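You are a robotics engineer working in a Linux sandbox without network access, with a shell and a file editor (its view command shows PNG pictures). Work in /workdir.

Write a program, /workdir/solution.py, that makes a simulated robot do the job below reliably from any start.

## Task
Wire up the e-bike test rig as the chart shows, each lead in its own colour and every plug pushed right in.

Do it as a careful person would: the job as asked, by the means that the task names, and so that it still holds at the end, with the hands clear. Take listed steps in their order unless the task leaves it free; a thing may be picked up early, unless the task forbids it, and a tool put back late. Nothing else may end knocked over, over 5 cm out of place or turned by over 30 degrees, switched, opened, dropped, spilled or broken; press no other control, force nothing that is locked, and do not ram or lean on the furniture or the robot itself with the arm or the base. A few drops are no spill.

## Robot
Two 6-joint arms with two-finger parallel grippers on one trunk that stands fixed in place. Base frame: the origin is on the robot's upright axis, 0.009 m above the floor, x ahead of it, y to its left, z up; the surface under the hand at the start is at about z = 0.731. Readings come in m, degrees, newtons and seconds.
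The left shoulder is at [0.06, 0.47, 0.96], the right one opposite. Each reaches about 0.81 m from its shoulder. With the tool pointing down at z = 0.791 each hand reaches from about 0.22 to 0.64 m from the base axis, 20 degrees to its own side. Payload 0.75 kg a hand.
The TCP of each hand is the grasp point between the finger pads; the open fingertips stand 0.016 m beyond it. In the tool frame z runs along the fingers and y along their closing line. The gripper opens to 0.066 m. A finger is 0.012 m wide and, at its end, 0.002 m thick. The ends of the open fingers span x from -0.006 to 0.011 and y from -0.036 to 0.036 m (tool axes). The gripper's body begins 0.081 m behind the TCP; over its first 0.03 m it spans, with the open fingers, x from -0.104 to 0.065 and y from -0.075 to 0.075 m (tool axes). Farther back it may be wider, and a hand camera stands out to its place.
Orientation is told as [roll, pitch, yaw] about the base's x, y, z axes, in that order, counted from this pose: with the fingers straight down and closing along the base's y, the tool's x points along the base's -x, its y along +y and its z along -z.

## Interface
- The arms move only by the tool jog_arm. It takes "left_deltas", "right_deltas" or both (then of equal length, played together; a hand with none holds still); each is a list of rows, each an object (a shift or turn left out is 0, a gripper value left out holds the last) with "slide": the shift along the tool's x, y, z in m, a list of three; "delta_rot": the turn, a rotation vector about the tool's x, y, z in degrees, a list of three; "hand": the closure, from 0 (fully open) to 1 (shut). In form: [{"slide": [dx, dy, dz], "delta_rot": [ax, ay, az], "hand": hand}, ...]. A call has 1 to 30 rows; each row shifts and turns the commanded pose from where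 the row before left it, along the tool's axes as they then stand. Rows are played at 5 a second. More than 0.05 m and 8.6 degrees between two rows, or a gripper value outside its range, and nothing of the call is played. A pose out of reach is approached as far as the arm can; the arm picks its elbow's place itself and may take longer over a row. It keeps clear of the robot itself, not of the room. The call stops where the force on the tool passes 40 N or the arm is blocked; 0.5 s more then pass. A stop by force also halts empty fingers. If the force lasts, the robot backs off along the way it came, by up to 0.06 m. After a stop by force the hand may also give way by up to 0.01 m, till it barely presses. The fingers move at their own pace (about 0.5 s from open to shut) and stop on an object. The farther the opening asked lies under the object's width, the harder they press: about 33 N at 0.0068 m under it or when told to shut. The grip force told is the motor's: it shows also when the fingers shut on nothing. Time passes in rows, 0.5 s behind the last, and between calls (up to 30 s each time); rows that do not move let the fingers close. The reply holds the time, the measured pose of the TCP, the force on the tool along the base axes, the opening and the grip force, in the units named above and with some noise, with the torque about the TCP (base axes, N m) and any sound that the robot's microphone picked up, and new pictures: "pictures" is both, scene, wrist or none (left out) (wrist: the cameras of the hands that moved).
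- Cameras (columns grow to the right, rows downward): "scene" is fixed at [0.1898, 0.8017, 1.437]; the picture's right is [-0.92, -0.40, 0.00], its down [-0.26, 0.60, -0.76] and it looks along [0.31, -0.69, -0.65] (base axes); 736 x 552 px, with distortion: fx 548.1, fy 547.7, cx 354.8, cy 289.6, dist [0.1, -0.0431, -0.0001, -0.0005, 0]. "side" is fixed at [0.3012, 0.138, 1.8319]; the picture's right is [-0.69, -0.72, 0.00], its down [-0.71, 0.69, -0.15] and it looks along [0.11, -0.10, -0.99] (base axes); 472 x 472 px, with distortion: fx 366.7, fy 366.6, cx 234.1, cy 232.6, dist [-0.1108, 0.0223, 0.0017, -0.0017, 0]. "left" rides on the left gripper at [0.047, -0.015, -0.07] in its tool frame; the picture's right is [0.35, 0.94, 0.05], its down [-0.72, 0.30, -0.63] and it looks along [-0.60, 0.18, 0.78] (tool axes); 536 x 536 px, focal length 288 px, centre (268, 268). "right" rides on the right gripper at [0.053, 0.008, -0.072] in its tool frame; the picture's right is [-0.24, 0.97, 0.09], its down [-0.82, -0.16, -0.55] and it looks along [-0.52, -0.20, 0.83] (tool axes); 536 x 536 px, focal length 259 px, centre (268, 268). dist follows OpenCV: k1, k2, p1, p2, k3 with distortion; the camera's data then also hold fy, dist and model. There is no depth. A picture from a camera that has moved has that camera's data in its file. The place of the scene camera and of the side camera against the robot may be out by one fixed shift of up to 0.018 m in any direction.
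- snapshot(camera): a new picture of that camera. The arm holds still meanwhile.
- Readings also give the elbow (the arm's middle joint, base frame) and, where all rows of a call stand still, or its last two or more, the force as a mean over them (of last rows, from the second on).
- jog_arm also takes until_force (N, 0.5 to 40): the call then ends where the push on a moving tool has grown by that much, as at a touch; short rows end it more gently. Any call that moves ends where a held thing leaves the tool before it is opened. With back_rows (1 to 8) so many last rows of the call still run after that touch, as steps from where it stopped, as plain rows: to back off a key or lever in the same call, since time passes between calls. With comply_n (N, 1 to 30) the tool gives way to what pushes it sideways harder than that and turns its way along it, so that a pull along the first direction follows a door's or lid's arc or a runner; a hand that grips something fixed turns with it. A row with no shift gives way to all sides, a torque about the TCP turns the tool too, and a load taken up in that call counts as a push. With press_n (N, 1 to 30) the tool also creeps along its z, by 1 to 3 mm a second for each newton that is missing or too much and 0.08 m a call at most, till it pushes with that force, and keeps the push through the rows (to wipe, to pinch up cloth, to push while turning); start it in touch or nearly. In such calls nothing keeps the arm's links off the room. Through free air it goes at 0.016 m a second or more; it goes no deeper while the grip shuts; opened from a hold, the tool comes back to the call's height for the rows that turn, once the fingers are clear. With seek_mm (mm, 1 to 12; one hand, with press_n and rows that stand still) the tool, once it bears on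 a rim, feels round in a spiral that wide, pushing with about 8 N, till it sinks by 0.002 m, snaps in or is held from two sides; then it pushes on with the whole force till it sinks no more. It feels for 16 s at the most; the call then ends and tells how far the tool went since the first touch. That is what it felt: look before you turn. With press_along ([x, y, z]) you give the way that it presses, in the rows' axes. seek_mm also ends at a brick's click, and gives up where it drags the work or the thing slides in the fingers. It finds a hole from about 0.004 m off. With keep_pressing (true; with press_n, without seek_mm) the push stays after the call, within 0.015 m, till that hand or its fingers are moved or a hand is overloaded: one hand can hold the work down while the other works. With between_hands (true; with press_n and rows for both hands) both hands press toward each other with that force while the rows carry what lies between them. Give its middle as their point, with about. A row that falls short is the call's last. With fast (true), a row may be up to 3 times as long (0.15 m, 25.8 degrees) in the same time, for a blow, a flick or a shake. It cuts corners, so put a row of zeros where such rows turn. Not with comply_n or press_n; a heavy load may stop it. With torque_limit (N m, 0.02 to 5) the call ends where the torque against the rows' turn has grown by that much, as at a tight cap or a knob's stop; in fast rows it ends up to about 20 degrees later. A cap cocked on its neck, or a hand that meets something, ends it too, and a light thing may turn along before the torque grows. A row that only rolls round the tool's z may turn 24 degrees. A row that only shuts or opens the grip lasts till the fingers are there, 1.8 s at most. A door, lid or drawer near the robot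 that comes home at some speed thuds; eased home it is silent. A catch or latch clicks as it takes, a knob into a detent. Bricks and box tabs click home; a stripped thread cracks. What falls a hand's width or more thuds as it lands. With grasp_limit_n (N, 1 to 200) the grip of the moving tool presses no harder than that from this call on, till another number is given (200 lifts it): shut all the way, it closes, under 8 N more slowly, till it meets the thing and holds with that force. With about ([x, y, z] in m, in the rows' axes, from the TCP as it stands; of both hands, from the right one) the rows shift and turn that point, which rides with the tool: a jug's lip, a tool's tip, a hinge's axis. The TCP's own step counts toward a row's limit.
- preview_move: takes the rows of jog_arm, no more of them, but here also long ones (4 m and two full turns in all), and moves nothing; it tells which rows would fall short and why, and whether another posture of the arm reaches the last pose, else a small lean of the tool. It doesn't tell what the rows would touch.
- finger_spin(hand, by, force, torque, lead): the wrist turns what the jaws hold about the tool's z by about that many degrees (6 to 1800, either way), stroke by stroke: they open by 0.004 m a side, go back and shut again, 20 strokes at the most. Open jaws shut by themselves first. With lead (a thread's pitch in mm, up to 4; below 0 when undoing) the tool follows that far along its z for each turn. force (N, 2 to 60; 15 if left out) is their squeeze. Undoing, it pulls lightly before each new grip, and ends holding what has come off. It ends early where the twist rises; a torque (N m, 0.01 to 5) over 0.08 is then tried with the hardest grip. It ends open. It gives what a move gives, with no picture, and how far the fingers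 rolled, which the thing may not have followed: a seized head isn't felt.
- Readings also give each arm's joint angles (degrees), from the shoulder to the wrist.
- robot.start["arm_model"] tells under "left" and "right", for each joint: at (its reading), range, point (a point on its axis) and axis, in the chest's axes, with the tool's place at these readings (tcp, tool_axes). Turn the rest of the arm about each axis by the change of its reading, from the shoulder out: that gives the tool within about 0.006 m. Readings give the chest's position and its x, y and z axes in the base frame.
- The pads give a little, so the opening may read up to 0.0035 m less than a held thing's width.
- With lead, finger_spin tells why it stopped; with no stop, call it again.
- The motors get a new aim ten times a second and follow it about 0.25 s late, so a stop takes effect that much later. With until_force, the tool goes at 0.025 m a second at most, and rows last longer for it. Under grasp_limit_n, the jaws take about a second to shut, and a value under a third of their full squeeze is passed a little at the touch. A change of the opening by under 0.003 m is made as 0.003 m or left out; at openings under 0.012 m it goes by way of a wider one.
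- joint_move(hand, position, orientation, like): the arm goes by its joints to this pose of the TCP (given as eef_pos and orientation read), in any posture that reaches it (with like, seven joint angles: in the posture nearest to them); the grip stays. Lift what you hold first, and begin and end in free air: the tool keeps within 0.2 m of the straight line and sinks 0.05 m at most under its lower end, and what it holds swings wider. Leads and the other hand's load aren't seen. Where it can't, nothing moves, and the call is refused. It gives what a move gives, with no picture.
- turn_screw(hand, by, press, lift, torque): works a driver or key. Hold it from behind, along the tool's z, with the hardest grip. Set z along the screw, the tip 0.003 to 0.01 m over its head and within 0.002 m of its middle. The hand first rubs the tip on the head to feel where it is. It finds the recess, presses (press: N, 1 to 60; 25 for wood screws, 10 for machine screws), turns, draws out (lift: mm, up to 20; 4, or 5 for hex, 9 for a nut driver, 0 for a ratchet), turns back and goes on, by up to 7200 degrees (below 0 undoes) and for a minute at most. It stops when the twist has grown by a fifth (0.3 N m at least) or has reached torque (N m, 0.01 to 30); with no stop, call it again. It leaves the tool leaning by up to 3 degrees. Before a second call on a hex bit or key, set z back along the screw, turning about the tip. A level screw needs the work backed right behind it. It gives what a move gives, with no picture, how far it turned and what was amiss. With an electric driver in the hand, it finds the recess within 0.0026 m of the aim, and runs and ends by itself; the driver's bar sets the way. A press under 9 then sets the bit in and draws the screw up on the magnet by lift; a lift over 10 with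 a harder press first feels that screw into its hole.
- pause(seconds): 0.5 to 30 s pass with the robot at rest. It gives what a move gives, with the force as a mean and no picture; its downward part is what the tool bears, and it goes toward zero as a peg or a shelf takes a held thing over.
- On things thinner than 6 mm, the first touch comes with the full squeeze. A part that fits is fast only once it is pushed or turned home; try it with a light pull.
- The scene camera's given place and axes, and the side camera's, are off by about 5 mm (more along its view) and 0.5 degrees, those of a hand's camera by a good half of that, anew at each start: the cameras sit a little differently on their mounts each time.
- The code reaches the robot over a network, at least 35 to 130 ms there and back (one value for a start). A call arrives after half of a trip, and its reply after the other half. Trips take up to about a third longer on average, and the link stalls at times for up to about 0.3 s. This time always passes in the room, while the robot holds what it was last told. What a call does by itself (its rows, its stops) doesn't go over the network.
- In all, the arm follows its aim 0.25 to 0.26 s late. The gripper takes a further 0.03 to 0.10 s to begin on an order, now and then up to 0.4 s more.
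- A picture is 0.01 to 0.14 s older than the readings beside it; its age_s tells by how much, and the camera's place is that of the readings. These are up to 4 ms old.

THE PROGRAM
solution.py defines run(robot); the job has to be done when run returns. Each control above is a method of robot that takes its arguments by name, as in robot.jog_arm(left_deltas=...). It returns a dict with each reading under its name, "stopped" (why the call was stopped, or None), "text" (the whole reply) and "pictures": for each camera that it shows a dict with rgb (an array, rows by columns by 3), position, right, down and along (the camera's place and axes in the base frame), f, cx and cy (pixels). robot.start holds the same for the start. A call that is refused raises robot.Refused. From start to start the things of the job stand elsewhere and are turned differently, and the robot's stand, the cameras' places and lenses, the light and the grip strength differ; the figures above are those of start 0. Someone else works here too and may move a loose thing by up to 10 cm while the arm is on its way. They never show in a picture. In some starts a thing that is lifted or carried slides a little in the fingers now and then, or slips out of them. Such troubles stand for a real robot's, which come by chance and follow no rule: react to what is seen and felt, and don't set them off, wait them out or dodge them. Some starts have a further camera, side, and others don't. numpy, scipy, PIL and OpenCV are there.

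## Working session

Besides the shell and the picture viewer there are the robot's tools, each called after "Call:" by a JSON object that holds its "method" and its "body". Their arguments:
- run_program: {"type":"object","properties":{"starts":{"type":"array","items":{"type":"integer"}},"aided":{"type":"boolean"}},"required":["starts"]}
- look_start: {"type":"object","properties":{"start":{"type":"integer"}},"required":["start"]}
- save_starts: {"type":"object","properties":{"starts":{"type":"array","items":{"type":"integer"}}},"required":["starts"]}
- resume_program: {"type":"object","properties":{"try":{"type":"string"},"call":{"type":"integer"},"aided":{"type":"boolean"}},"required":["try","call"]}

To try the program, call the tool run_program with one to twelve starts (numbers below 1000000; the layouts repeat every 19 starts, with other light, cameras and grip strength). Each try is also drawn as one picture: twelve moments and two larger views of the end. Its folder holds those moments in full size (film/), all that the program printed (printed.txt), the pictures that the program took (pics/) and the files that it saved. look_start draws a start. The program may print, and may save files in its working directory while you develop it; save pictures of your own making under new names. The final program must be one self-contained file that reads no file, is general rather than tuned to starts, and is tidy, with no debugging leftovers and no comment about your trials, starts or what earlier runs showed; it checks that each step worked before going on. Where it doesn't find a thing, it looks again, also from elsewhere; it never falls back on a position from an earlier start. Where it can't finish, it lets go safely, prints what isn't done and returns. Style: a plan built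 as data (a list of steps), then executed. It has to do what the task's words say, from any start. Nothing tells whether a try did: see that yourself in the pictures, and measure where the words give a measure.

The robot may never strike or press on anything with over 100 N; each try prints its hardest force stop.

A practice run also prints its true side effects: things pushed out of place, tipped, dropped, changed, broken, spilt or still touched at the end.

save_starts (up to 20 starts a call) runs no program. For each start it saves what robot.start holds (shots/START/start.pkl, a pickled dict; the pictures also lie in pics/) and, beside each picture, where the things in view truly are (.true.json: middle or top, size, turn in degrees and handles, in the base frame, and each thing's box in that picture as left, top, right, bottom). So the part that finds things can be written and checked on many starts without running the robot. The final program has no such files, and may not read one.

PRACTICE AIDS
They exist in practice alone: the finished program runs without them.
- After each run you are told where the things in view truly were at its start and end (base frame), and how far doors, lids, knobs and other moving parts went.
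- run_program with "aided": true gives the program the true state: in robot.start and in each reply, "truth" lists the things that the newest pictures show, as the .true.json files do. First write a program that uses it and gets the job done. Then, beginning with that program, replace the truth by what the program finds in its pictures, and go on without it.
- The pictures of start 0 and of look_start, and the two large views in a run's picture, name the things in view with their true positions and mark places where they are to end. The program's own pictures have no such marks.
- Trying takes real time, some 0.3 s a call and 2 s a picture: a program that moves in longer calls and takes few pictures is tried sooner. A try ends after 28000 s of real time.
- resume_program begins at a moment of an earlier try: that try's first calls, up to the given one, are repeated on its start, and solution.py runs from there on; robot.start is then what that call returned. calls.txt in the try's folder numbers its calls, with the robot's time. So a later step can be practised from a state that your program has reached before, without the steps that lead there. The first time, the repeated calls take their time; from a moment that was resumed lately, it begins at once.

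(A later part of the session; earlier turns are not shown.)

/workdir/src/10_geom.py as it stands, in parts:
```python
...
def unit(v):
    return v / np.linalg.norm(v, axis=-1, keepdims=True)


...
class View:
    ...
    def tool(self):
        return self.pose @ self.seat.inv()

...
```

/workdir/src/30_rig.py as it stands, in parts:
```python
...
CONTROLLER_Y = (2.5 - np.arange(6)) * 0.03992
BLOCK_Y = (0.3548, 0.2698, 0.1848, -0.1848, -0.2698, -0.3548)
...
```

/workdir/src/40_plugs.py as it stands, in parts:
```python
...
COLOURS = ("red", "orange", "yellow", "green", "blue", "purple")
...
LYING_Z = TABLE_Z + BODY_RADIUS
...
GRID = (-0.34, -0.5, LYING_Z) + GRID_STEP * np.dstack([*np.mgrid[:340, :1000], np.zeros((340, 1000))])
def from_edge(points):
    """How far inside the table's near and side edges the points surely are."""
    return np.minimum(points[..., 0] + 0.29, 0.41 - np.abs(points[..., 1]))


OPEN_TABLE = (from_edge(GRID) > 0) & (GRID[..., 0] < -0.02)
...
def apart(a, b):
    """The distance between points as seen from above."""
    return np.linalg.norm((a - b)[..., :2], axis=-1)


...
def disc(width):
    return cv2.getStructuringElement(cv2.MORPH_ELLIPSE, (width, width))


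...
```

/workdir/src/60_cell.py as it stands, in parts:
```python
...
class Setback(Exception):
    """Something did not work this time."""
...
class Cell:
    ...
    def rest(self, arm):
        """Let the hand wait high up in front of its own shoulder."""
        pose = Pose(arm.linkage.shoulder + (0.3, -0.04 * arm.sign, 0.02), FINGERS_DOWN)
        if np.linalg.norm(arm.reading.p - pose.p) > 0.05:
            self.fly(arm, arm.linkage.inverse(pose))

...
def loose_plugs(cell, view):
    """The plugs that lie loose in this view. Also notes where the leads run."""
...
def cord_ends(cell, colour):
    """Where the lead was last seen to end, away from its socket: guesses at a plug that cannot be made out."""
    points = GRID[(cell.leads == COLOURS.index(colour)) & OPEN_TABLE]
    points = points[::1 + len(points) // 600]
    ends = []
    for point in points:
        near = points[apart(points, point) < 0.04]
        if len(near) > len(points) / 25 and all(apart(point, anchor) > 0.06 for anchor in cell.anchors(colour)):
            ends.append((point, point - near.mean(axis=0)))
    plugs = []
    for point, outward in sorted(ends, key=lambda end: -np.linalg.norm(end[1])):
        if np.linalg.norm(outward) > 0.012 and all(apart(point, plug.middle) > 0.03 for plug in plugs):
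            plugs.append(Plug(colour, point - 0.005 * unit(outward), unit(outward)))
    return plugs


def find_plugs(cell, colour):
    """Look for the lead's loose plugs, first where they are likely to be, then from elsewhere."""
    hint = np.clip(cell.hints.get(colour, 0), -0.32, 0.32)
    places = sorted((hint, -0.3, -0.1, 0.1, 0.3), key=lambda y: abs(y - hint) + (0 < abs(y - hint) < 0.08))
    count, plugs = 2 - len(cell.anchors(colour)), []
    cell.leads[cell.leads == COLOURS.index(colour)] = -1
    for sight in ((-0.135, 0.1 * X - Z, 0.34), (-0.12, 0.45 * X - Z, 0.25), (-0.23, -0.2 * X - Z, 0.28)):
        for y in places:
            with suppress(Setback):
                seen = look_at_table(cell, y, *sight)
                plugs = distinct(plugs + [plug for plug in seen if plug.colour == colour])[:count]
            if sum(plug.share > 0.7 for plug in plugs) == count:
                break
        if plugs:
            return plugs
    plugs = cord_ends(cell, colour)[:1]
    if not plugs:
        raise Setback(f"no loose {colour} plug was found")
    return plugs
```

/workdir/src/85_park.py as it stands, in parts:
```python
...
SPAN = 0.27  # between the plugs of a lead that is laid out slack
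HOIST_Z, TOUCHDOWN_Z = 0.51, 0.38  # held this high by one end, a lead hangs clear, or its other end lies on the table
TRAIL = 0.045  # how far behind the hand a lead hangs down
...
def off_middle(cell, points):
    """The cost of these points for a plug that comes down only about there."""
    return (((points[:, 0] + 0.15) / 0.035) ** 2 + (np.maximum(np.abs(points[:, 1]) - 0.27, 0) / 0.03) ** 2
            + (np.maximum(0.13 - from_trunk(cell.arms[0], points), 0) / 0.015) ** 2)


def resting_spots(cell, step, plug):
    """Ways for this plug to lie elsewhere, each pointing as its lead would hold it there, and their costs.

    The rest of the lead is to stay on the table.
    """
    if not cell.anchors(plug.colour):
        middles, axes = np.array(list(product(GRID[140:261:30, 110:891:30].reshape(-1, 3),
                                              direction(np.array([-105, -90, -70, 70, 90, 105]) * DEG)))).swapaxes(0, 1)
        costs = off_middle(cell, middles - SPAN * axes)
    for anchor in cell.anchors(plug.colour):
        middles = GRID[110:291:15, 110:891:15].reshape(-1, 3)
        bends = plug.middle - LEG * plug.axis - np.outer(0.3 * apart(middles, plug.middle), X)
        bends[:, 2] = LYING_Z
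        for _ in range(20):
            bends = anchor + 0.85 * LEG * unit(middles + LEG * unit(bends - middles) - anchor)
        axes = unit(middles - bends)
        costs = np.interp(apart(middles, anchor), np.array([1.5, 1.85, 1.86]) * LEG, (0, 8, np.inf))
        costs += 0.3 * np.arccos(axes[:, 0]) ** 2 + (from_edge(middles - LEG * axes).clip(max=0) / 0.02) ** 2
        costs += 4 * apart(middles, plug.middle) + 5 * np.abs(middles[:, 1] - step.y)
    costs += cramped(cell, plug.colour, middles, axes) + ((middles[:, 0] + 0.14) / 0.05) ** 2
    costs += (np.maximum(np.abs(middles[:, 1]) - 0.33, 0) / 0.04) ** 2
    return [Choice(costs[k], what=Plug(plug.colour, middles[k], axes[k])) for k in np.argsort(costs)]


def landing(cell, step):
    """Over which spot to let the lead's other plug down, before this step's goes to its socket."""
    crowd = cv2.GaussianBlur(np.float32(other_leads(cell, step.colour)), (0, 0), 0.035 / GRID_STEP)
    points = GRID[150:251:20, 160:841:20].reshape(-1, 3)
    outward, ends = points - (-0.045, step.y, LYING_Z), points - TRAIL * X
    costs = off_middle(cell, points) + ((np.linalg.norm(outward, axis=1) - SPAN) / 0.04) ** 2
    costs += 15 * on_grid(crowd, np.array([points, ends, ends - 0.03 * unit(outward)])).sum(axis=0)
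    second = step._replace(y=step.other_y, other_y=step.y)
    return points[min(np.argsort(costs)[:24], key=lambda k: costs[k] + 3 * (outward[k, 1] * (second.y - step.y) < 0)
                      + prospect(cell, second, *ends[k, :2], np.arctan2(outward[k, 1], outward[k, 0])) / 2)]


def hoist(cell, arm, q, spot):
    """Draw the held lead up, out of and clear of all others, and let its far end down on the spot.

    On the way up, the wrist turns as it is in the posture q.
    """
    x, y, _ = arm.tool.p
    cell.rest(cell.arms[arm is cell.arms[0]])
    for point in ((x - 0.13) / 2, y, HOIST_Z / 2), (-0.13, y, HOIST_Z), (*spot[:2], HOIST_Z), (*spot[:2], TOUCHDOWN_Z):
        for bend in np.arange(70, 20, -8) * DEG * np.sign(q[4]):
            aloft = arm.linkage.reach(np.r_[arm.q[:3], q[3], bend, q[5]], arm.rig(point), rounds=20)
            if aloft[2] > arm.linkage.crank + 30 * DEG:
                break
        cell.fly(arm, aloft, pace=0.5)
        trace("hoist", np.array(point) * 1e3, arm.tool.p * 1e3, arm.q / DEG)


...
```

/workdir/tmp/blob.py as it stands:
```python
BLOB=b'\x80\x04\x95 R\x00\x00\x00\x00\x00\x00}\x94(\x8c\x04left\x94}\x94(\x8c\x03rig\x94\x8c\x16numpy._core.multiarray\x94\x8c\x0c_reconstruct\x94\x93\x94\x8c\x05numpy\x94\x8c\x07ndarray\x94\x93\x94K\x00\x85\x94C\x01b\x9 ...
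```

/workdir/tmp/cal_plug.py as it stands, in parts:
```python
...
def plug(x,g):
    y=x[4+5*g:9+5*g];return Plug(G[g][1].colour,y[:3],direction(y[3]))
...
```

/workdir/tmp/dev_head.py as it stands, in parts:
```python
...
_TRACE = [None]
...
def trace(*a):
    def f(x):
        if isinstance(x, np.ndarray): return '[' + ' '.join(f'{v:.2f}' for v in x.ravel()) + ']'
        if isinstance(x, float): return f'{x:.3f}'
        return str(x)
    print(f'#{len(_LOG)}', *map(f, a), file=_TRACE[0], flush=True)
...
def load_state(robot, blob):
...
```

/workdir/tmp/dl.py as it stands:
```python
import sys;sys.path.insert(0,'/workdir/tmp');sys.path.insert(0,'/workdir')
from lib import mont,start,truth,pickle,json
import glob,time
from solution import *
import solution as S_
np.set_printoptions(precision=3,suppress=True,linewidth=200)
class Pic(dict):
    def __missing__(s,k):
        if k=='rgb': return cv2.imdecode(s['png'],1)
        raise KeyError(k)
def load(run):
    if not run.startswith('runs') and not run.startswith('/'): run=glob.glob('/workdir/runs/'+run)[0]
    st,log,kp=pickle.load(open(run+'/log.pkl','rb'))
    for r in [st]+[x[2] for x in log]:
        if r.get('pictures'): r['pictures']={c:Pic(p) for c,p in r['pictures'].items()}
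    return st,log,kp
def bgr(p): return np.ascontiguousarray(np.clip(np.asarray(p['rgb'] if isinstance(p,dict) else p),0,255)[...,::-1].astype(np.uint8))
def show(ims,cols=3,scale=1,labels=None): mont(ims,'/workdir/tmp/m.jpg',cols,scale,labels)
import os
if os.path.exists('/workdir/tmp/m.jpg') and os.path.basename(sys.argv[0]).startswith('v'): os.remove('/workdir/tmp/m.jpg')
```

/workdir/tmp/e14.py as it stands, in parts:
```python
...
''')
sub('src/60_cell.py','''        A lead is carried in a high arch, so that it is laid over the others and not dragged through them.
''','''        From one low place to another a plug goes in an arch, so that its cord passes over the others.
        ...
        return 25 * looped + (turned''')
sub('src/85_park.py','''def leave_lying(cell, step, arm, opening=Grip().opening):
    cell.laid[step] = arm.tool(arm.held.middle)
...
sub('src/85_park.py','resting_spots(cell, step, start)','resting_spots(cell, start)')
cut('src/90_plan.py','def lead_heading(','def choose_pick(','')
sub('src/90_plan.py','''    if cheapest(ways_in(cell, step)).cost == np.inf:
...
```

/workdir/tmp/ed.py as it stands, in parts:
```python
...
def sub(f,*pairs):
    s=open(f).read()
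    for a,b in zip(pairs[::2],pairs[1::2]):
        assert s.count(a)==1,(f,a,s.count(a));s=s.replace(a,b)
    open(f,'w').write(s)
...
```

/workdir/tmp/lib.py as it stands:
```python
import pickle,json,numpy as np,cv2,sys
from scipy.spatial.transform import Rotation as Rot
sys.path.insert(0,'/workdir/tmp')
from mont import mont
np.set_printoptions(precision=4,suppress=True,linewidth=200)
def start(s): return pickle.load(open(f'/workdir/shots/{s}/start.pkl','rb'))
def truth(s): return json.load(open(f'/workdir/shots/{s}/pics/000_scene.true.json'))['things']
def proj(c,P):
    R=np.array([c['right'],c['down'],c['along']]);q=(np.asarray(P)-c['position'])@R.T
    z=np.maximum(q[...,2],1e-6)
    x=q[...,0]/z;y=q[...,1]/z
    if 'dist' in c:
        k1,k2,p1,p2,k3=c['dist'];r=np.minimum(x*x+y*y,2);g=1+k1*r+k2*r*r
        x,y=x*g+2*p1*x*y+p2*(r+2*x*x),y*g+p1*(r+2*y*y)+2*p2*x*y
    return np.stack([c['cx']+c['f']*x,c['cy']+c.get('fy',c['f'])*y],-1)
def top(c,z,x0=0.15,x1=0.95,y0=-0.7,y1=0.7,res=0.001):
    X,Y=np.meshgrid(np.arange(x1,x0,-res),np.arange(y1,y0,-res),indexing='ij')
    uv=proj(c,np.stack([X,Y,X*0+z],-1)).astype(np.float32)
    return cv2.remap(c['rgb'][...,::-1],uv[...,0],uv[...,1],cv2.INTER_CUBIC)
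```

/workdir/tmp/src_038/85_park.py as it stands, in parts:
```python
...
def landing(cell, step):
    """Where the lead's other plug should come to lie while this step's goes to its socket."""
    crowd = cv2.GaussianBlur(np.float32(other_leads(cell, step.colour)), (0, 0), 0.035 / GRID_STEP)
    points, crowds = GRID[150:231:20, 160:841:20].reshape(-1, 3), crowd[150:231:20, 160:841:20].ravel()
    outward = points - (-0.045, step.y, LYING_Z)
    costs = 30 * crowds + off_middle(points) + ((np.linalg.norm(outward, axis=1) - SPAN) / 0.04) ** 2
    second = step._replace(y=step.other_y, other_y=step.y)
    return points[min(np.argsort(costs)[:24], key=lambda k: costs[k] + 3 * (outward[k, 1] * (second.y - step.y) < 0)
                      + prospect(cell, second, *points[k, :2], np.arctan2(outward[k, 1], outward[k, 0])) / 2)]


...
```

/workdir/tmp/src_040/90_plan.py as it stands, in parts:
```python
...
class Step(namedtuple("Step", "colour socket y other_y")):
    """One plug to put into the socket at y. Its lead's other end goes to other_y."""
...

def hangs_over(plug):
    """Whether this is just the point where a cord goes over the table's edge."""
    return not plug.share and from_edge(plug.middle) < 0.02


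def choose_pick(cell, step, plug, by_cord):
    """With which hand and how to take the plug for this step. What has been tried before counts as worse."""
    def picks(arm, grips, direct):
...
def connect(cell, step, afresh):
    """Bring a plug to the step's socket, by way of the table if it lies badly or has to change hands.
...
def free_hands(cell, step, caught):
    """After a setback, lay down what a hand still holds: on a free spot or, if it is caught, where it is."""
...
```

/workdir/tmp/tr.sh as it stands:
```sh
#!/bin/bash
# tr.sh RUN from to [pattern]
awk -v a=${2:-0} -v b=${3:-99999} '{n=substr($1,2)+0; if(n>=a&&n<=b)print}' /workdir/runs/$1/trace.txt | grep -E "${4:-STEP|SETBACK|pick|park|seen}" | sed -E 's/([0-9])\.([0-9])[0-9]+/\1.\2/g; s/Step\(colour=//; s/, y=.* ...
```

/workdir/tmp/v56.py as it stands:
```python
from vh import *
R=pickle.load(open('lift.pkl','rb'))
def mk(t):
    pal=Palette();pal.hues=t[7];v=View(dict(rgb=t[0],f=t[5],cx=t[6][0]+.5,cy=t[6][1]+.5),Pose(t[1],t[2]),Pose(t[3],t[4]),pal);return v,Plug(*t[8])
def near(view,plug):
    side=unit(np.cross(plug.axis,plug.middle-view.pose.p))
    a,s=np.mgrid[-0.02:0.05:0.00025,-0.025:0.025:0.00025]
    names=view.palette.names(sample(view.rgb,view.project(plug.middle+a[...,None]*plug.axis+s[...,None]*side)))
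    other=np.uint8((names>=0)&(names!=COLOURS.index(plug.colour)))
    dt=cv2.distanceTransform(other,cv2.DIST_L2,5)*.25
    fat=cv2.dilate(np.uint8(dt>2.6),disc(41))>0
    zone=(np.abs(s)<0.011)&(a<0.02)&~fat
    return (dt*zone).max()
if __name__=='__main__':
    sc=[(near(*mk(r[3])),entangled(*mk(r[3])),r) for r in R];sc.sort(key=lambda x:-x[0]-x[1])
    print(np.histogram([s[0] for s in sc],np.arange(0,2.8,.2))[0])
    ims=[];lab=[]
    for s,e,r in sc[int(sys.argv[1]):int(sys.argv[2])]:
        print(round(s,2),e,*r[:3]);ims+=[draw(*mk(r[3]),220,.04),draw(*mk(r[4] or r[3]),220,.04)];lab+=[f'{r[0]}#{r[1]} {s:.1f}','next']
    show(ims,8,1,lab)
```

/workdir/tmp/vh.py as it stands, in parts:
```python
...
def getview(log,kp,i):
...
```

```bash
cd /workdir/tmp; for d in ../runs/03[89]* ../runs/040*; do grep -A3 -E 'hoist .* 380.00\]' $d/trace.txt | grep -B3 ' park ' | grep -E 'hoist|park' | cut -c1-90 | paste - - | sed "s|^|$(basename $d) |"; done | head -50; cat v64.py; cat v.py | head -30
```

```text
038_start13 #209 hoist [-140.00 -270.00 380.00] [-142.34 -278.65 384.51] [-25.93 -3.91 86.72 42.59 70.	#210 park 1.581 [-140.00 0.00 -28.50] 90.000 [-5.25 30.78 97.63 42.51 62.83 63.97]
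038_start20 #294 hoist [-200.00 0.00 380.00] [-190.75 -0.63 391.28] [-30.13 -0.22 76.47 -8.47 69.43 -1	#295 park 13.627 [-200.00 -270.00 -28.50] -90.000 [-48.14 48.37 61.02 -8.29 47.89 -135.17]
038_start28 #209 hoist [-140.00 -270.00 380.00] [-146.18 -277.59 371.63] [-34.47 -11.44 97.21 46.76 70	#210 park 1.593 [-140.00 0.00 -28.50] 90.000 [-10.57 24.77 109.51 47.03 57.01 59.31]
039_start1009 #33 hoist [-170.00 60.00 380.00] [-176.77 58.23 387.58] [66.26 33.26 48.06 -14.31 30.13 -2	#34 park 2.855 [-170.00 -210.00 -28.50] -90.000 [58.99 53.73 53.70 -14.33 95.45 -24.62]
039_start1010 #37 hoist [-170.00 -90.00 380.00] [-169.64 -86.96 379.39] [-62.96 46.74 30.89 3.84 21.34 3	#38 park 3.892 [-170.00 180.00 -28.50] 90.000 [-55.23 56.10 44.77 4.30 88.14 30.74]
039_start1012 #475 hoist [-200.00 30.00 380.00] [-195.13 30.02 378.57] [64.85 37.20 43.42 -10.91 30.53 -	#476 park 5.735 [-200.00 -240.00 -28.50] -90.000 [57.17 58.96 42.68 -11.08 101.52 -32.67]
039_start1013 #688 hoist [-200.00 -270.00 380.00] [-209.48 -263.76 381.33] [36.17 -3.78 85.05 16.29 70.0	#689 park 7.656 [-200.00 0.00 -28.50] 90.000 [54.64 49.33 62.54 16.53 50.96 134.34]
039_start1014 #484 hoist [-130.12 110.80 380.00] [-140.33 105.29 377.01] [65.15 37.03 43.58 -11.62 29.38	#485 park 4.651 [-200.00 -150.00 -28.50] -105.000 [59.93 57.19 47.53 -11.23 97.01 -16.51]
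039_start1019 #130 hoist [-170.00 -180.00 380.00] [-173.64 -177.78 395.80] [-70.87 41.54 39.06 23.97 21.	#131 park 5.363 [-170.00 90.00 -28.50] 90.000 [-65.87 61.80 38.93 23.53 97.19 25.38]
039_start1021 #119 hoist [-202.35 193.72 380.00] [-197.10 198.23 381.51] [-42.38 -11.30 91.20 -11.89 69.	#120 park 6.363 [-110.00 -60.00 -28.50] -70.000 [-53.78 47.12 66.10 -11.85 43.69 -153.76]
039_start1021 #423 hoist [-140.00 -60.00 380.00] [-140.02 -58.63 376.15] [57.90 9.60 69.52 158.44 -69.99	#424 park 1.953 [-140.00 -330.00 -28.50] -90.000 [35.60 25.16 107.73 158.39 -62.56 139.86]
039_start1022 #36 hoist [-170.00 -180.00 380.00] [-173.52 -187.05 375.42] [-64.57 42.62 38.78 24.43 23.0	#37 park 5.021 [-170.00 90.00 -28.50] 90.000 [-60.20 58.81 43.28 23.80 98.29 22.47]
039_start1022 #166 hoist [-170.00 -180.00 380.00] [-172.66 -186.36 376.08] [25.67 0.78 82.64 38.26 69.90	#167 park 1.366 [-170.00 90.00 -28.50] 90.000 [50.56 47.32 68.17 38.32 42.61 113.89]
040_start1009 #33 hoist [-170.00 60.00 380.00] [-177.95 57.70 386.80] [66.76 35.37 42.30 -14.91 37.60 -2	#34 park 2.824 [-170.00 -210.00 -28.50] -90.000 [58.98 53.79 53.83 -14.33 95.24 -24.59]
040_start1009 #351 hoist [-140.00 -150.00 380.00] [-140.44 -147.85 381.50] [-65.27 28.51 45.58 23.10 61.	#352 park 0.568 [-140.00 120.00 -28.50] 90.000 [-54.10 55.67 53.73 22.90 97.26 42.73]
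040_start1013 #564 hoist [-200.00 90.00 380.00] [-204.53 93.24 385.94] [67.56 39.93 42.93 -25.38 22.04 -	#565 park 6.662 [-200.00 -180.00 -28.50] -90.000 [61.86 58.61 45.26 -25.09 94.32 -23.94]
040_start1015 #329 hoist [-170.00 -30.00 380.00] [-186.12 -4.25 379.58] [-61.57 49.00 26.96 18.61 21.98 	#330 park 8.813 [-170.00 240.00 -28.50] 90.000 [-55.50 62.21 31.88 18.42 91.14 24.89]
040_start1018 #35 hoist [-170.00 -120.00 380.00] [-168.06 -120.22 378.72] [-68.85 33.99 43.33 11.70 38.1	#36 park 2.932 [-170.00 150.00 -28.50] 90.000 [-60.62 50.89 56.39 11.91 94.56 28.41]
040_start1018 #233 hoist [-170.00 -150.00 380.00] [-170.17 -145.98 384.11] [43.00 -12.23 90.42 4.81 70.1	#234 park 1.413 [-170.00 120.00 -28.50] 90.000 [59.71 48.20 59.31 4.98 64.54 148.36]
040_start1022 #36 hoist [-170.00 -180.00 380.00] [-175.62 -185.56 387.48] [-64.49 41.97 38.50 23.11 22.5	#37 park 5.032 [-170.00 90.00 -28.50] 90.000 [-60.18 58.86 43.19 23.81 98.34 22.49]
040_start1022 #150 hoist [-170.00 -180.00 380.00] [-175.21 -187.99 378.34] [25.48 -0.03 83.04 38.61 70.0	#151 park 1.366 [-170.00 90.00 -28.50] 90.000 [50.60 47.01 68.32 38.19 42.59 114.09]
040_start1024 #33 hoist [-170.00 -150.00 380.00] [-164.55 -160.28 383.67] [33.51 -4.53 84.94 24.09 69.95	#34 park 1.410 [-170.00 120.00 -28.50] 90.000 [55.66 47.59 64.37 24.15 50.35 131.85]
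040_start1024 #226 hoist [-170.00 -210.00 380.00] [-168.89 -208.82 381.55] [-67.09 49.54 26.89 6.88 21.9	#227 park 2.660 [-170.00 60.00 -28.50] 90.000 [-60.56 56.53 45.08 6.80 88.13 21.59]
040_start1028 #127 hoist [-170.00 60.00 380.00] [-176.44 62.96 387.07] [66.22 34.83 45.01 -13.85 31.36 -	#128 park 2.755 [-170.00 -210.00 -28.50] -90.000 [58.89 53.81 52.97 -14.28 96.03 -24.78]
040_start1032 #514 hoist [-200.00 60.00 380.00] [-202.25 58.85 390.88] [65.88 33.93 45.90 -16.61 30.44 -	#515 park 6.941 [-200.00 -210.00 -28.50] -90.000 [56.88 56.35 46.34 -17.28 99.47 -33.14]
040_start1040 #124 hoist [-140.00 -150.00 380.00] [-137.31 -149.15 392.79] [-64.72 37.22 44.45 20.53 21.	#125 park 5.887 [-140.00 120.00 -28.50] 90.000 [-59.61 55.38 49.39 19.91 92.70 29.42]
from dl import *
ims=[];lab=[]
for a in sys.argv[2:]:
    run,ids=a.split(':');st,log,kp=load(run)
    for i in map(int,ids.split(',')):
        while not log[i-1][2].get('pictures'): i+=1
        ims.append(cv2.resize(bgr(list(log[i-1][2]['pictures'].values())[0]),(400,400),interpolation=cv2.INTER_AREA));lab.append(run[-4:]+'#'+str(i))
show(ims,int(sys.argv[1]),1,lab)
from dl import *
st,log,kp=load(sys.argv[1]);ims=[];lab=[]
for a in sys.argv[4:]:
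    i=int(a.rstrip('lrs'));h=list(log[i-1][2]['pictures'])[0]
    im=bgr(log[i-1][2]['pictures'][h]);ims.append(im);lab.append(a)
show(ims,int(sys.argv[2]),float(sys.argv[3]),lab)
```

```bash
cd /workdir/tmp; python3 v64.py 4 038_start13:216 038_start20:301 039_start1009:40 039_start1010:44 039_start1012:482 039_start1019:137 039_start1021:126 040_start1009:358 040_start1018:42 040_start1024:40 040_start1028:134 040_start1040:131
```

```text
(no output)
```

View /workdir/tmp/m.jpg

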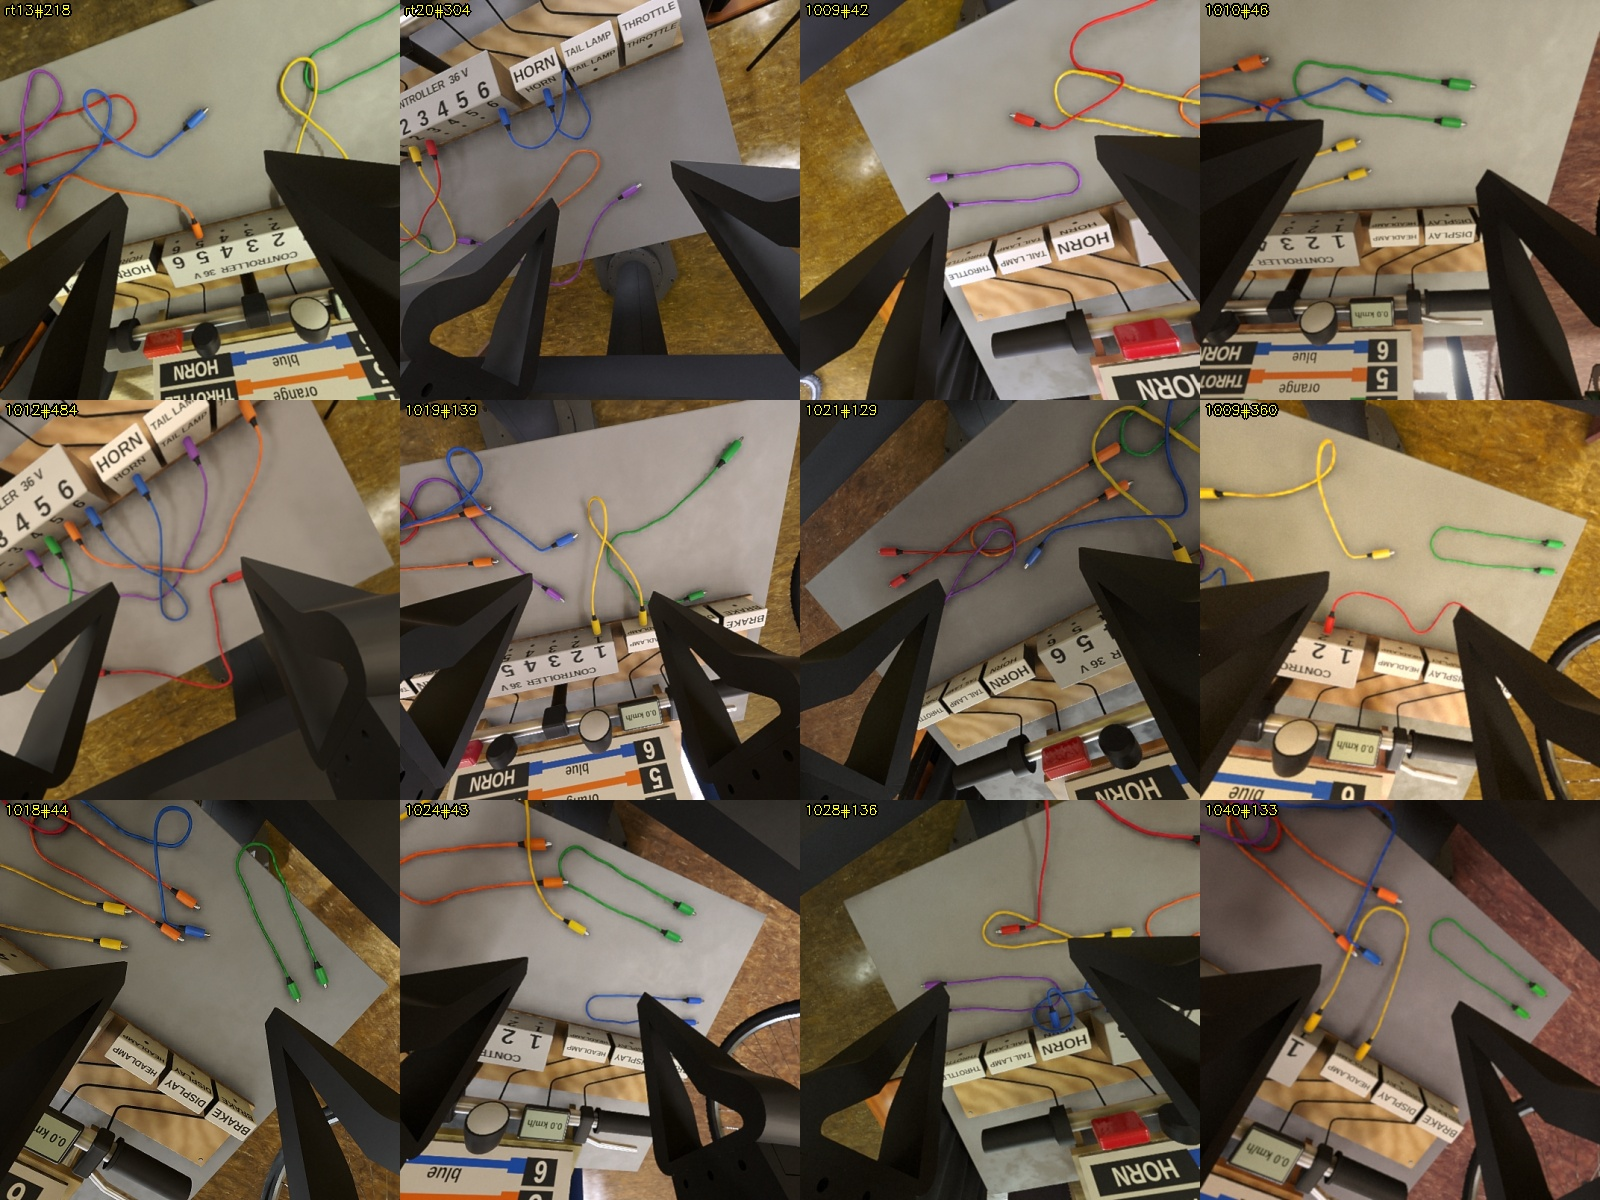

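```bash
cd /workdir/tmp; cat dl.py; cat t61.py | head -50; ./tr.sh ../runs/040_start1025 508 560 'loose|STEP|pick|SETB|grasp' 170 40;  ./tr.sh ../runs/040_start1022 0 2000 'STEP|pick|SETB' 110 400 | grep -A14 -m1 orange
```

```text
import sys;sys.path.insert(0,'/workdir/tmp');sys.path.insert(0,'/workdir')
from lib import mont,start,truth,pickle,json
import glob,time
from solution import *
import solution as S_
np.set_printoptions(precision=3,suppress=True,linewidth=200)
class Pic(dict):
    def __missing__(s,k):
        if k=='rgb': return cv2.imdecode(s['png'],1)
        raise KeyError(k)
def load(run):
    if not run.startswith('runs') and not run.startswith('/'): run=glob.glob('/workdir/runs/'+run)[0]
    st,log,kp=pickle.load(open(run+'/log.pkl','rb'))
    for r in [st]+[x[2] for x in log]:
        if r.get('pictures'): r['pictures']={c:Pic(p) for c,p in r['pictures'].items()}
    return st,log,kp
def bgr(p): return np.ascontiguousarray(np.clip(np.asarray(p['rgb'] if isinstance(p,dict) else p),0,255)[...,::-1].astype(np.uint8))
def show(ims,cols=3,scale=1,labels=None): mont(ims,'/workdir/tmp/m.jpg',cols,scale,labels)
import os
if os.path.exists('/workdir/tmp/m.jpg') and os.path.basename(sys.argv[0]).startswith('v'): os.remove('/workdir/tmp/m.jpg')
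from vh import *
class Rb: Refused=KeyError
S_._TRACE[0]=open('/dev/null','w')
for run,i,side in (('039_start1022',356,1),('039_start1022',354,1),('039_start1013',462,0),('039_start1013',497,0),('038_start1030',162,1),('038_start16',366,0),('038_start1030',363,0),('038_start20',470,1)):
    st,log,kp=load(run);k=max(k[1] for k in kp if k[0]=='state' and k[1]<=i)
    r=Rb();r.start={**st,**log[i-1][2]};cell,_=S_.load_state(r,kp['state',k]);arm=cell.arms[side]
    def travel(arm,c,**k):
        if c.q is None: print('none');return
        path=arm.linkage.route(arm.q,c.q)
        print(run,i,arm.tool.p*1e3,'->',arm.tool_at(c.q).p*1e3,np.round((c.q-arm.q)/DEG),round(min(clearance(arm,arm.tool_at(q),.012,cell.filled) for q in path),3))
    cell.travel=travel;sink(cell,arm)
from v56 import R,mk
class C: filled=dict(enumerate(COLOURS))
class D: filled={}
t=time.time();print([(r[0],r[1],bool(entangled(D,*mk(r[3])))) for r in R if entangled(C,*mk(r[3]))],time.time()-t)
#510 STEP 'orange', 'THROTTLE'
#512 loose
#514 loose
#515 loose
#516 loose
#518 loose
#519 loose
#520 loose
#522 loose
#523 loose
#525 loose
#526 loose
#527 loose
#529 loose
#530 loose
#531 loose
#531 pick 36.7 left [-110.0 118.9 -28.5] 125.8 [12.0 0.0 -3.0] False [-36.2 43.1 70.5 2.9 79.3 16.0]
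#533 loose
#537 grasp -0.5 20.0 2.8
#537 SETBACK the fingers did not get the lead
#539 STEP 'orange', 'THROTTLE'
#541 loose
#542 loose
#543 loose
#545 loose
#547 loose
#548 loose
#549 loose
#550 loose
#552 loose
#554 loose
#555 loose
#556 loose
#557 loose
#559 loose
#436 STEP 'orange', 'controller 5'
#463 pick 43.7 left [-65.8 93.9 -28.5] -80.2 [35.0 10.0 -3.0] False [-32.0 29.2 104.7 -47.9 22.5 -88.0]
#464 pick 21.4 left [-73.9 103.5 -28.5] 5.4 [25.0 0.0 -60.0] False [-51.9 23.6 110.0 31.1 29.0 128.3]
#465 pick 26.5 left [-101.2 118.8 -28.5] -49.4 [25.0 -9.0 -3.0] True [-36.5 24.0 109.7 156.0 -23.7 29.8]
#470 SETBACK the fingers did not get the lead
#472 STEP 'orange', 'controller 5'
#494 pick 28.7 left [-76.9 121.4 -28.5] -5.2 [31.0 0.0 -3.0] True [-51.8 30.1 100.6 45.6 38.6 98.0]
#495 pick 32.1 left [-103.3 118.7 -28.5] -47.7 [25.0 9.0 -3.0] True [-46.1 23.6 110.5 28.6 24.9 158.6]
#501 SETBACK the fingers did not get the lead
#503 STEP 'orange', 'controller 5'
#525 pick 64.1 left [-69.9 119.5 -28.5] -6.2 [25.0 10.0 -90.0] False [-51.2 17.5 121.7 44.5 26.8 130.4]
#526 pick 69.1 left [-96.5 112.5 -28.5] -44.5 [25.0 10.0 -40.0] False [-49.6 21.1 115.4 39.7 27.3 138.9]
#527 pick 56.0 left [-123.1 147.9 -28.5] 125.1 [0.0 0.0 -40.0] False [-42.1 48.4 59.8 3.3 73.4 8.9]
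#535 SETBACK a move was cut short (stopped in row 4 (left hand): the force on the tool passed its limit at 40 
#541 STEP 'orange', 'controller 5'
```

```bash
cd /workdir/tmp; cat vh.py; cat > v65.py <<'E'
from vh import *
S_._TRACE[0]=open('/dev/null','w')
BGR=np.array([(0,0,255),(0,140,255),(0,255,255),(0,200,0),(255,80,0),(200,0,200),(90,90,90)],np.uint8)
def leads_of(run,a,b):
    st,log,kp=load(run)
    class C: filled={}; leads=np.full(GRID.shape[:2],-1)
    for i in range(a,b+1):
        if log[i-1][2].get('pictures'):
            loose_plugs(C,getview(log,kp,i))
    return C
if __name__=='__main__':
    ims=[]
    for a in sys.argv[1:]:
        run,x,y=a.split(':');C=leads_of(run,int(x),int(y));ims.append(BGR[C.leads][::-1,::-1].copy());pickle.dump(C.leads,open(f'leads_{run}_{y}.pkl','wb'))
    show(ims,1,1)
E
```

```text
from dl import *
def draw(v,plug,size=480,half=.03,c=None):
    c=v.project(plug.middle+plug.axis*.006) if c is None else c;k=size/2/(half*v.f/v.local(plug.middle)[2])
    A=np.array([[k,0,size/2-k*c[0]],[0,k,size/2-k*c[1]]]);im=cv2.warpAffine(bgr(v.rgb),A,(size,size),flags=cv2.INTER_CUBIC)
    P,n=outline(v,plug)
    for u in v.project(np.r_[P,[plug.tip]]): cv2.circle(im,tuple(np.round((A@np.r_[u,1])*16).astype(int).tolist()),14,(255,255,0),-1,cv2.LINE_AA,4)
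    return im
def getview(log,kp,i):
    h=[h for h in('left','right') if (h,i) in kp][0]
    if ('looks',i) in kp:
        p,R,w,hu=kp['looks',i];seat=Pose(p,R);pal=Palette();pal.white,pal.hues=w,hu
    else:
        ks=[k[1] for k in kp if k[0]=='state']
        if ks: seat=Pose(*pickle.loads(kp['state',max([k for k in ks if k<=i] or [min(ks)])])[0][h]['seat'])
        else:
            r=log[i-1][2];seat=Pose(r[h+'_eef_pos'],Rotation.from_euler('xyz',r[h+'_orientation'],degrees=True).as_matrix()@FINGERS_DOWN).inv()@camera_pose(r['pictures'][h])
        if ('pal'+h,0) not in kp:
            pal=Palette()
            for j in [k[1] for k in kp if k[0]==h and k[1]>2][:25]: pal.learn(View(log[j-1][2]['pictures'][h],Pose(*kp[h,j]),seat,pal))
            kp['pal'+h,0]=pal
        pal=kp['pal'+h,0]
    v=View(log[i-1][2]['pictures'][h],Pose(*kp[h,i]),seat,pal);v.rgb/=pal.white;return v
if __name__=='__main__':
    st,log,kp=load(sys.argv[1]);ids=[int(a) for a in sys.argv[4:]]
    show([draw(getview(log,kp,i),Plug(*kp['plug',i]),int(sys.argv[3])) for i in ids],int(sys.argv[2]),1,ids)
```

```bash
cd /workdir/tmp; python3 v65.py 040_start1025:511:531 040_start1022:437:463 040_start1022:503:525
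```

```text
(no output)
```

View /workdir/tmp/m.jpg

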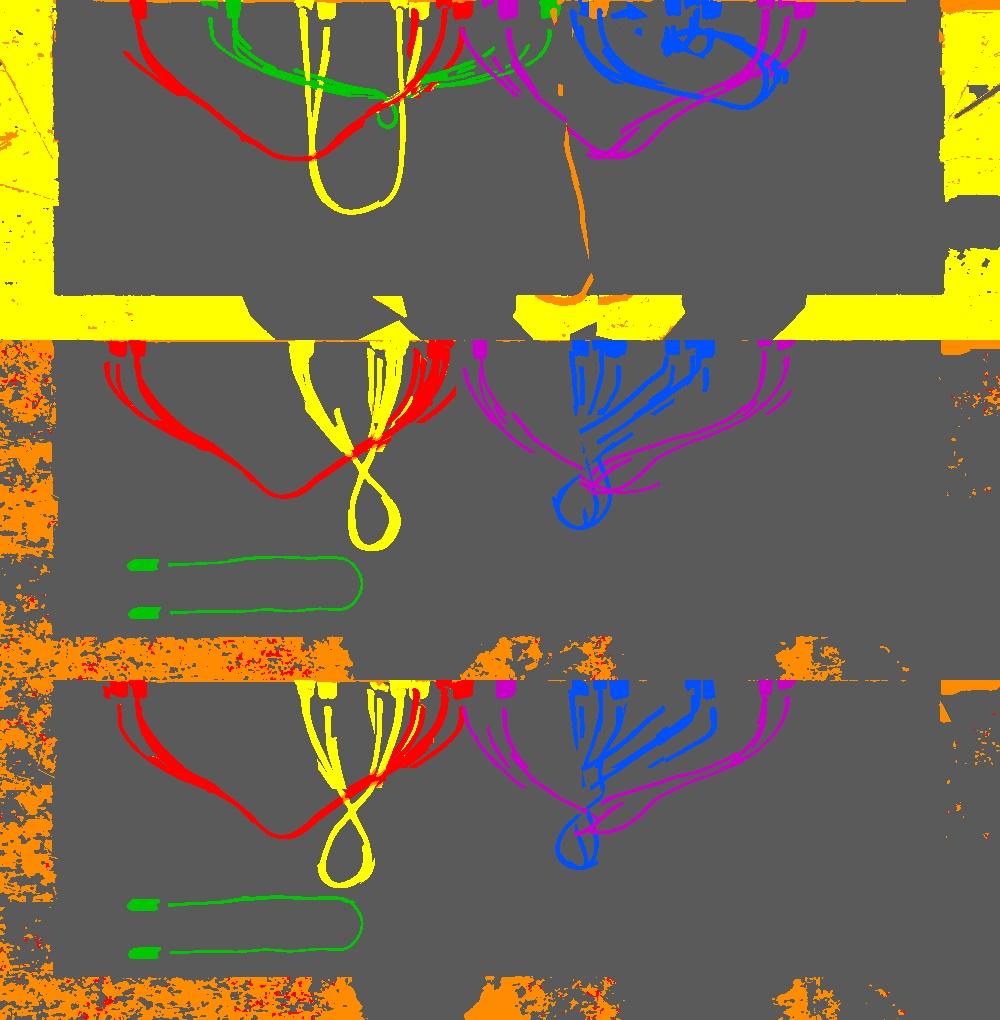

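```bash
cd /workdir/tmp; python3 - <<'E'
from ed import *
sub('src/60_cell.py',
'''    points = GRID[(cell.leads == COLOURS.index(colour)) & OPEN_TABLE]
''','''    _, pieces = cv2.connectedComponents(np.uint8((cell.leads == COLOURS.index(colour)) & OPEN_TABLE))
    points = GRID[(pieces > 0) & (np.bincount(pieces.ravel())[pieces] > 60)]
''',
'''def find_plugs(cell, colour):''','''def hangs_over(plug):
    """Whether this is just the point where a cord goes over the table's edge."""
    return not plug.share and from_edge(plug.middle) < 0.02


def find_plugs(cell, colour):''',
'''    plugs = cord_ends(cell, colour)[:1]
    if not plugs:
        raise Setback(f"no loose {colour} plug was found")
    return plugs
''','''    ends, tried = cord_ends(cell, colour), [choice.what.plug.middle for _, choice in cell.picks[-6:]]
    if not ends:
        raise Setback(f"no loose {colour} plug was found")
    return [min(ends, key=lambda end: sum(apart(end.middle, place) < 0.03 for place in tried) - 1.5 * hangs_over(end))]
''')
sub('src/90_plan.py','''def hangs_over(plug):
    """Whether this is just the point where a cord goes over the table's edge."""
    return not plug.share and from_edge(plug.middle) < 0.02


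''','')
sub('src/85_park.py',
'(points[:, 0] + 0.15) / 0.035','(points[:, 0] + 0.155) / 0.02',
'''        costs = off_middle(cell, middles - SPAN * axes)
''','''        costs = off_middle(cell, middles - SPAN * axes) + ((middles[:, 0] + 0.11) / 0.035) ** 2
''',
'''    """Over which spot to let the lead's other plug down, before this step's goes to its socket."""''',
'''    """On which spot to let the lead's other plug down, before this step's goes to its socket."""''',
'''    points = GRID[150:251:20, 160:841:20].reshape(-1, 3)
    outward, ends = points - (-0.045, step.y, LYING_Z), points - TRAIL * X
''','''    points = GRID[160:221:20, 160:841:20].reshape(-1, 3)
    outward = points - (-0.045, step.y, LYING_Z)
''',
'np.array([points, ends, ends - 0.03 * unit(outward)])','np.array([points + TRAIL * X, points, points - 0.03 * unit(outward)])',
'*ends[k, :2]','*points[k, :2]',
'''    x, y, _ = arm.tool.p
    cell.rest(cell.arms[arm is cell.arms[0]])
    for point in ((x - 0.13) / 2, y, HOIST_Z / 2), (-0.13, y, HOIST_Z), (*spot[:2], HOIST_Z), (*spot[:2], TOUCHDOWN_Z):
''','''    (x, y, _), over = arm.tool.p, (spot + TRAIL * X)[:2]
    cell.rest(cell.arms[arm is cell.arms[0]])
    for point in ((x - 0.13) / 2, y, HOIST_Z / 2), (-0.13, y, HOIST_Z), (*over, HOIST_Z), (*over, TOUCHDOWN_Z):
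''')
E
cd ..; ./mk.sh tmp/full.py; cd tmp; python3 - <<'E'
from dl import *
for f in glob.glob('leads_*.pkl'):
    class C:
        leads=pickle.load(open(f,'rb'))
        def anchors(c): return [np.array([-.045,-.06,0])] if '1025' in f else []
    print(f,[(p.middle,p.axis,hangs_over(p)) for p in cord_ends(C,'orange')])
E
cat state.py exp9.py
```

```text
leads_040_start1022_525.pkl []
leads_040_start1025_531.pkl [(array([-0.133, -0.067, -0.029]), array([0.997, 0.082, 0.   ]), np.False_), (array([-0.23 , -0.086, -0.029]), array([-0.97 , -0.244,  0.   ]), np.False_)]
leads_040_start1022_463.pkl []
from dl import *
st,log,kp=load(sys.argv[1]);ks=sorted(k[1] for k in kp if k[0]=='state');print(ks)
k=int(sys.argv[2]) if len(sys.argv)>2 else ks[-1]
open('/workdir/tmp/blob.py','w').write('\nBLOB=%r\n'%kp['state',k])

def run(robot):
    cell,_=load_state(robot,BLOB)
    step=Step('blue','HORN',BLOCK_Y[3],CONTROLLER_Y[5])
    for k in range(2):
        try: connect(cell,step,False);break
        except Setback as s: trace('SETBACK',s);free_hands(cell,step,False)
```

```bash
cd /workdir/tmp; python3 - <<'E'
from ed import *
sub('src/60_cell.py',
'''    _, pieces = cv2.connectedComponents(np.uint8((cell.leads == COLOURS.index(colour)) & OPEN_TABLE))
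    points = GRID[(pieces > 0) & (np.bincount(pieces.ravel())[pieces] > 60)]
    points = points[::1 + len(points) // 600]
''','''    own = np.uint8((cell.leads == COLOURS.index(colour)) & OPEN_TABLE)
    _, pieces = cv2.connectedComponents(cv2.dilate(own, disc(25)))
    own &= np.bincount(pieces.ravel(), own.ravel())[pieces] > 150
    points = GRID[::4, ::4][cv2.dilate(own, disc(5))[::4, ::4] > 0]
''')
E
cd ..; ./mk.sh tmp/full.py; cd tmp; python3 - <<'E'
from dl import *
for f in glob.glob('leads_*.pkl'):
    class C:
        leads=pickle.load(open(f,'rb'))
        def anchors(c): return [np.array([-.045,-.06,0])] if '1025' in f else []
    print(f,[(p.middle,p.axis,hangs_over(p)) for p in cord_ends(C,'orange')])
E
python3 state.py 040_start1025 510; cat > exp9.py <<'E'

def run(robot):
    cell,_=load_state(robot,BLOB)
    step=Step('orange','THROTTLE',BLOCK_Y[5],CONTROLLER_Y[4])
    for k in range(2):
        try: connect(cell,step,False);break
        except Setback as s: trace('SETBACK',s);free_hands(cell,step,False)
E
cd ..; ./mk.sh tmp/blob.py tmp/exp9.py; ls runs | tail -3; sed -n 508,512p runs/040_start1025/calls.txt
```

```text
leads_040_start1022_525.pkl []
leads_040_start1025_531.pkl [(array([-0.129, -0.068, -0.029]), array([ 1.  , -0.02,  0.  ]), np.False_), (array([-0.283, -0.086, -0.029]), array([-0.907,  0.422,  0.   ]), np.True_)]
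leads_040_start1022_463.pkl []
[20, 63, 120, 166, 203, 247, 292, 336, 380, 422, 467, 510, 735, 979, 1213]
040_start1032
040_start1038
040_start1040
508 735.2 s jog_arm
509 736.6 s jog_arm
510 738.6 s jog_arm
511 742.0 s jog_arm
512 744.0 s jog_arm
```

Call:
{"method": "resume_program", "body": {"try": "040_start1025", "call": 510}}

```text
start 1025: the program ran to its end; ended at 873 s after 64 calls; force stops 0; side effects: none; picture: runs/045_start1025/film.png
truly, at the start (base frame, m): yellow lead middle [0.361, 0.085, 0.742]; yellow plug middle [0.395, 0.203, 0.743], turned 151.0 degrees; yellow plug middle [0.438, 0.181, 0.743], turned 152.0 degrees; red lead middle [0.35, -0.053, 0.74]; red plug middle [0.293, -0.164, 0.743], turned -16.0 degrees; red plug middle [0.339, -0.178, 0.743], turned 163.0 degrees; purple lead middle [0.381, -0.166, 0.74]; purple plug middle [0.357, -0.292, 0.743], turned 12.0 degrees; purple plug middle [0.404, -0.282, 0.743], turned -168.0 degrees; green lead middle [0.407, 0.278, 0.74]; green plug middle [0.423, 0.387, 0.743], turned -176.0 degrees; green plug middle [0.47, 0.39, 0.743], turned 4.0 degrees; orange lead middle [0.27, -0.049, 0.74]; orange plug middle [0.273, 0.076, 0.743], turned -12.0 degrees; orange plug middle [0.32, 0.065, 0.743], turned 164.0 degrees; blue lead middle [0.36, 0.344, 0.74]
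truly, at the end (base frame, m): yellow lead middle [0.407, 0.244, 0.75]; yellow plug middle [0.525, 0.287, 0.771], turned -88.0 degrees; yellow plug middle [0.526, 0.202, 0.771], turned 65.0 degrees; red lead middle [0.431, 0.309, 0.757]; red plug middle [0.526, 0.162, 0.771], turned 87.0 degrees; red plug middle [0.524, 0.457, 0.771], turned -79.0 degrees; purple lead middle [0.434, -0.021, 0.765]; purple plug middle [0.525, 0.122, 0.772], turned -99.0 degrees; purple plug middle [0.528, -0.168, 0.771], turned -88.0 degrees; green lead middle [0.454, 0.225, 0.761]; green plug middle [0.526, 0.082, 0.771], turned 108.0 degrees; green plug middle [0.525, 0.372, 0.771], turned 57.0 degrees; orange lead middle [0.32, 0.024, 0.73]; orange plug middle [0.208, 0.022, 0.584], turned -56.0 degrees; orange plug middle [0.526, 0.042, 0.771], turned -6.0 degrees; blue lead middle [0.471, -0.09, 0.755]
real 929 cpu 18 pics 32
```

```bash
cd /workdir/tmp; ./tr.sh ../runs/045_start1025 0 560 'STEP|pick|SETB|grasp|haul|park|!!' 190 40; python3 - <<'E'
from dl import *
st,log,kp=load('045_start1025')
print([i+1 for i,l in enumerate(log) if l[2].get('pictures')])
E
```

```text
#21 pick 18.2 left [-283.3 -85.8 -28.5] 157.9 [25.0 0.0 -40.0] False [-49.8 51.5 57.1 -23.2 84.7 -59.7]
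#28 grasp -40.0 55.0 0.0
#28 SETBACK the fingers did not get the lead
#56 pick 20.3 left [-283.1 -85.0 -28.5] 167.9 [25.0 0.0 -40.0] False [-50.7 56.9 46.4 -21.0 92.8 -53.4]
#62 grasp -40.0 55.0 0.2
#62 SETBACK the fingers did not get the lead
[2, 4, 5, 6, 8, 9, 10, 12, 13, 15, 16, 17, 19, 20, 21, 23, 32, 33, 35, 37, 38, 40, 42, 44, 46, 48, 49, 51, 53, 55, 56, 57]
```

```bash
cd /workdir/tmp; python3 v.py 045_start1025 3 1 2 9 17 21 23 57; ./tr.sh ../runs/045_start1025 20 30 'lower' 190 40; ls ../runs/045_start1025/film
```

```text
#25 lower [-3.2 2.4 -1.3 0.6 0.8 -0.5] [-0.9 2.5 4.3]
#26 lower [-1.8 0.8 -0.3 0.3 0.4 -0.1] [3.3 -3.9 -3.7]
#27 lower [-0.6 -0.3 -1.7 -0.1 0.2 -0.0] [-0.8 3.2 10.2]
00_0s.png
01_32s.png
02_68s.png
03_102s.png
04_147s.png
05_210s.png
06_293s.png
07_407s.png
08_561s.png
09_657s.png
10_772s.png
11_873s.png
```

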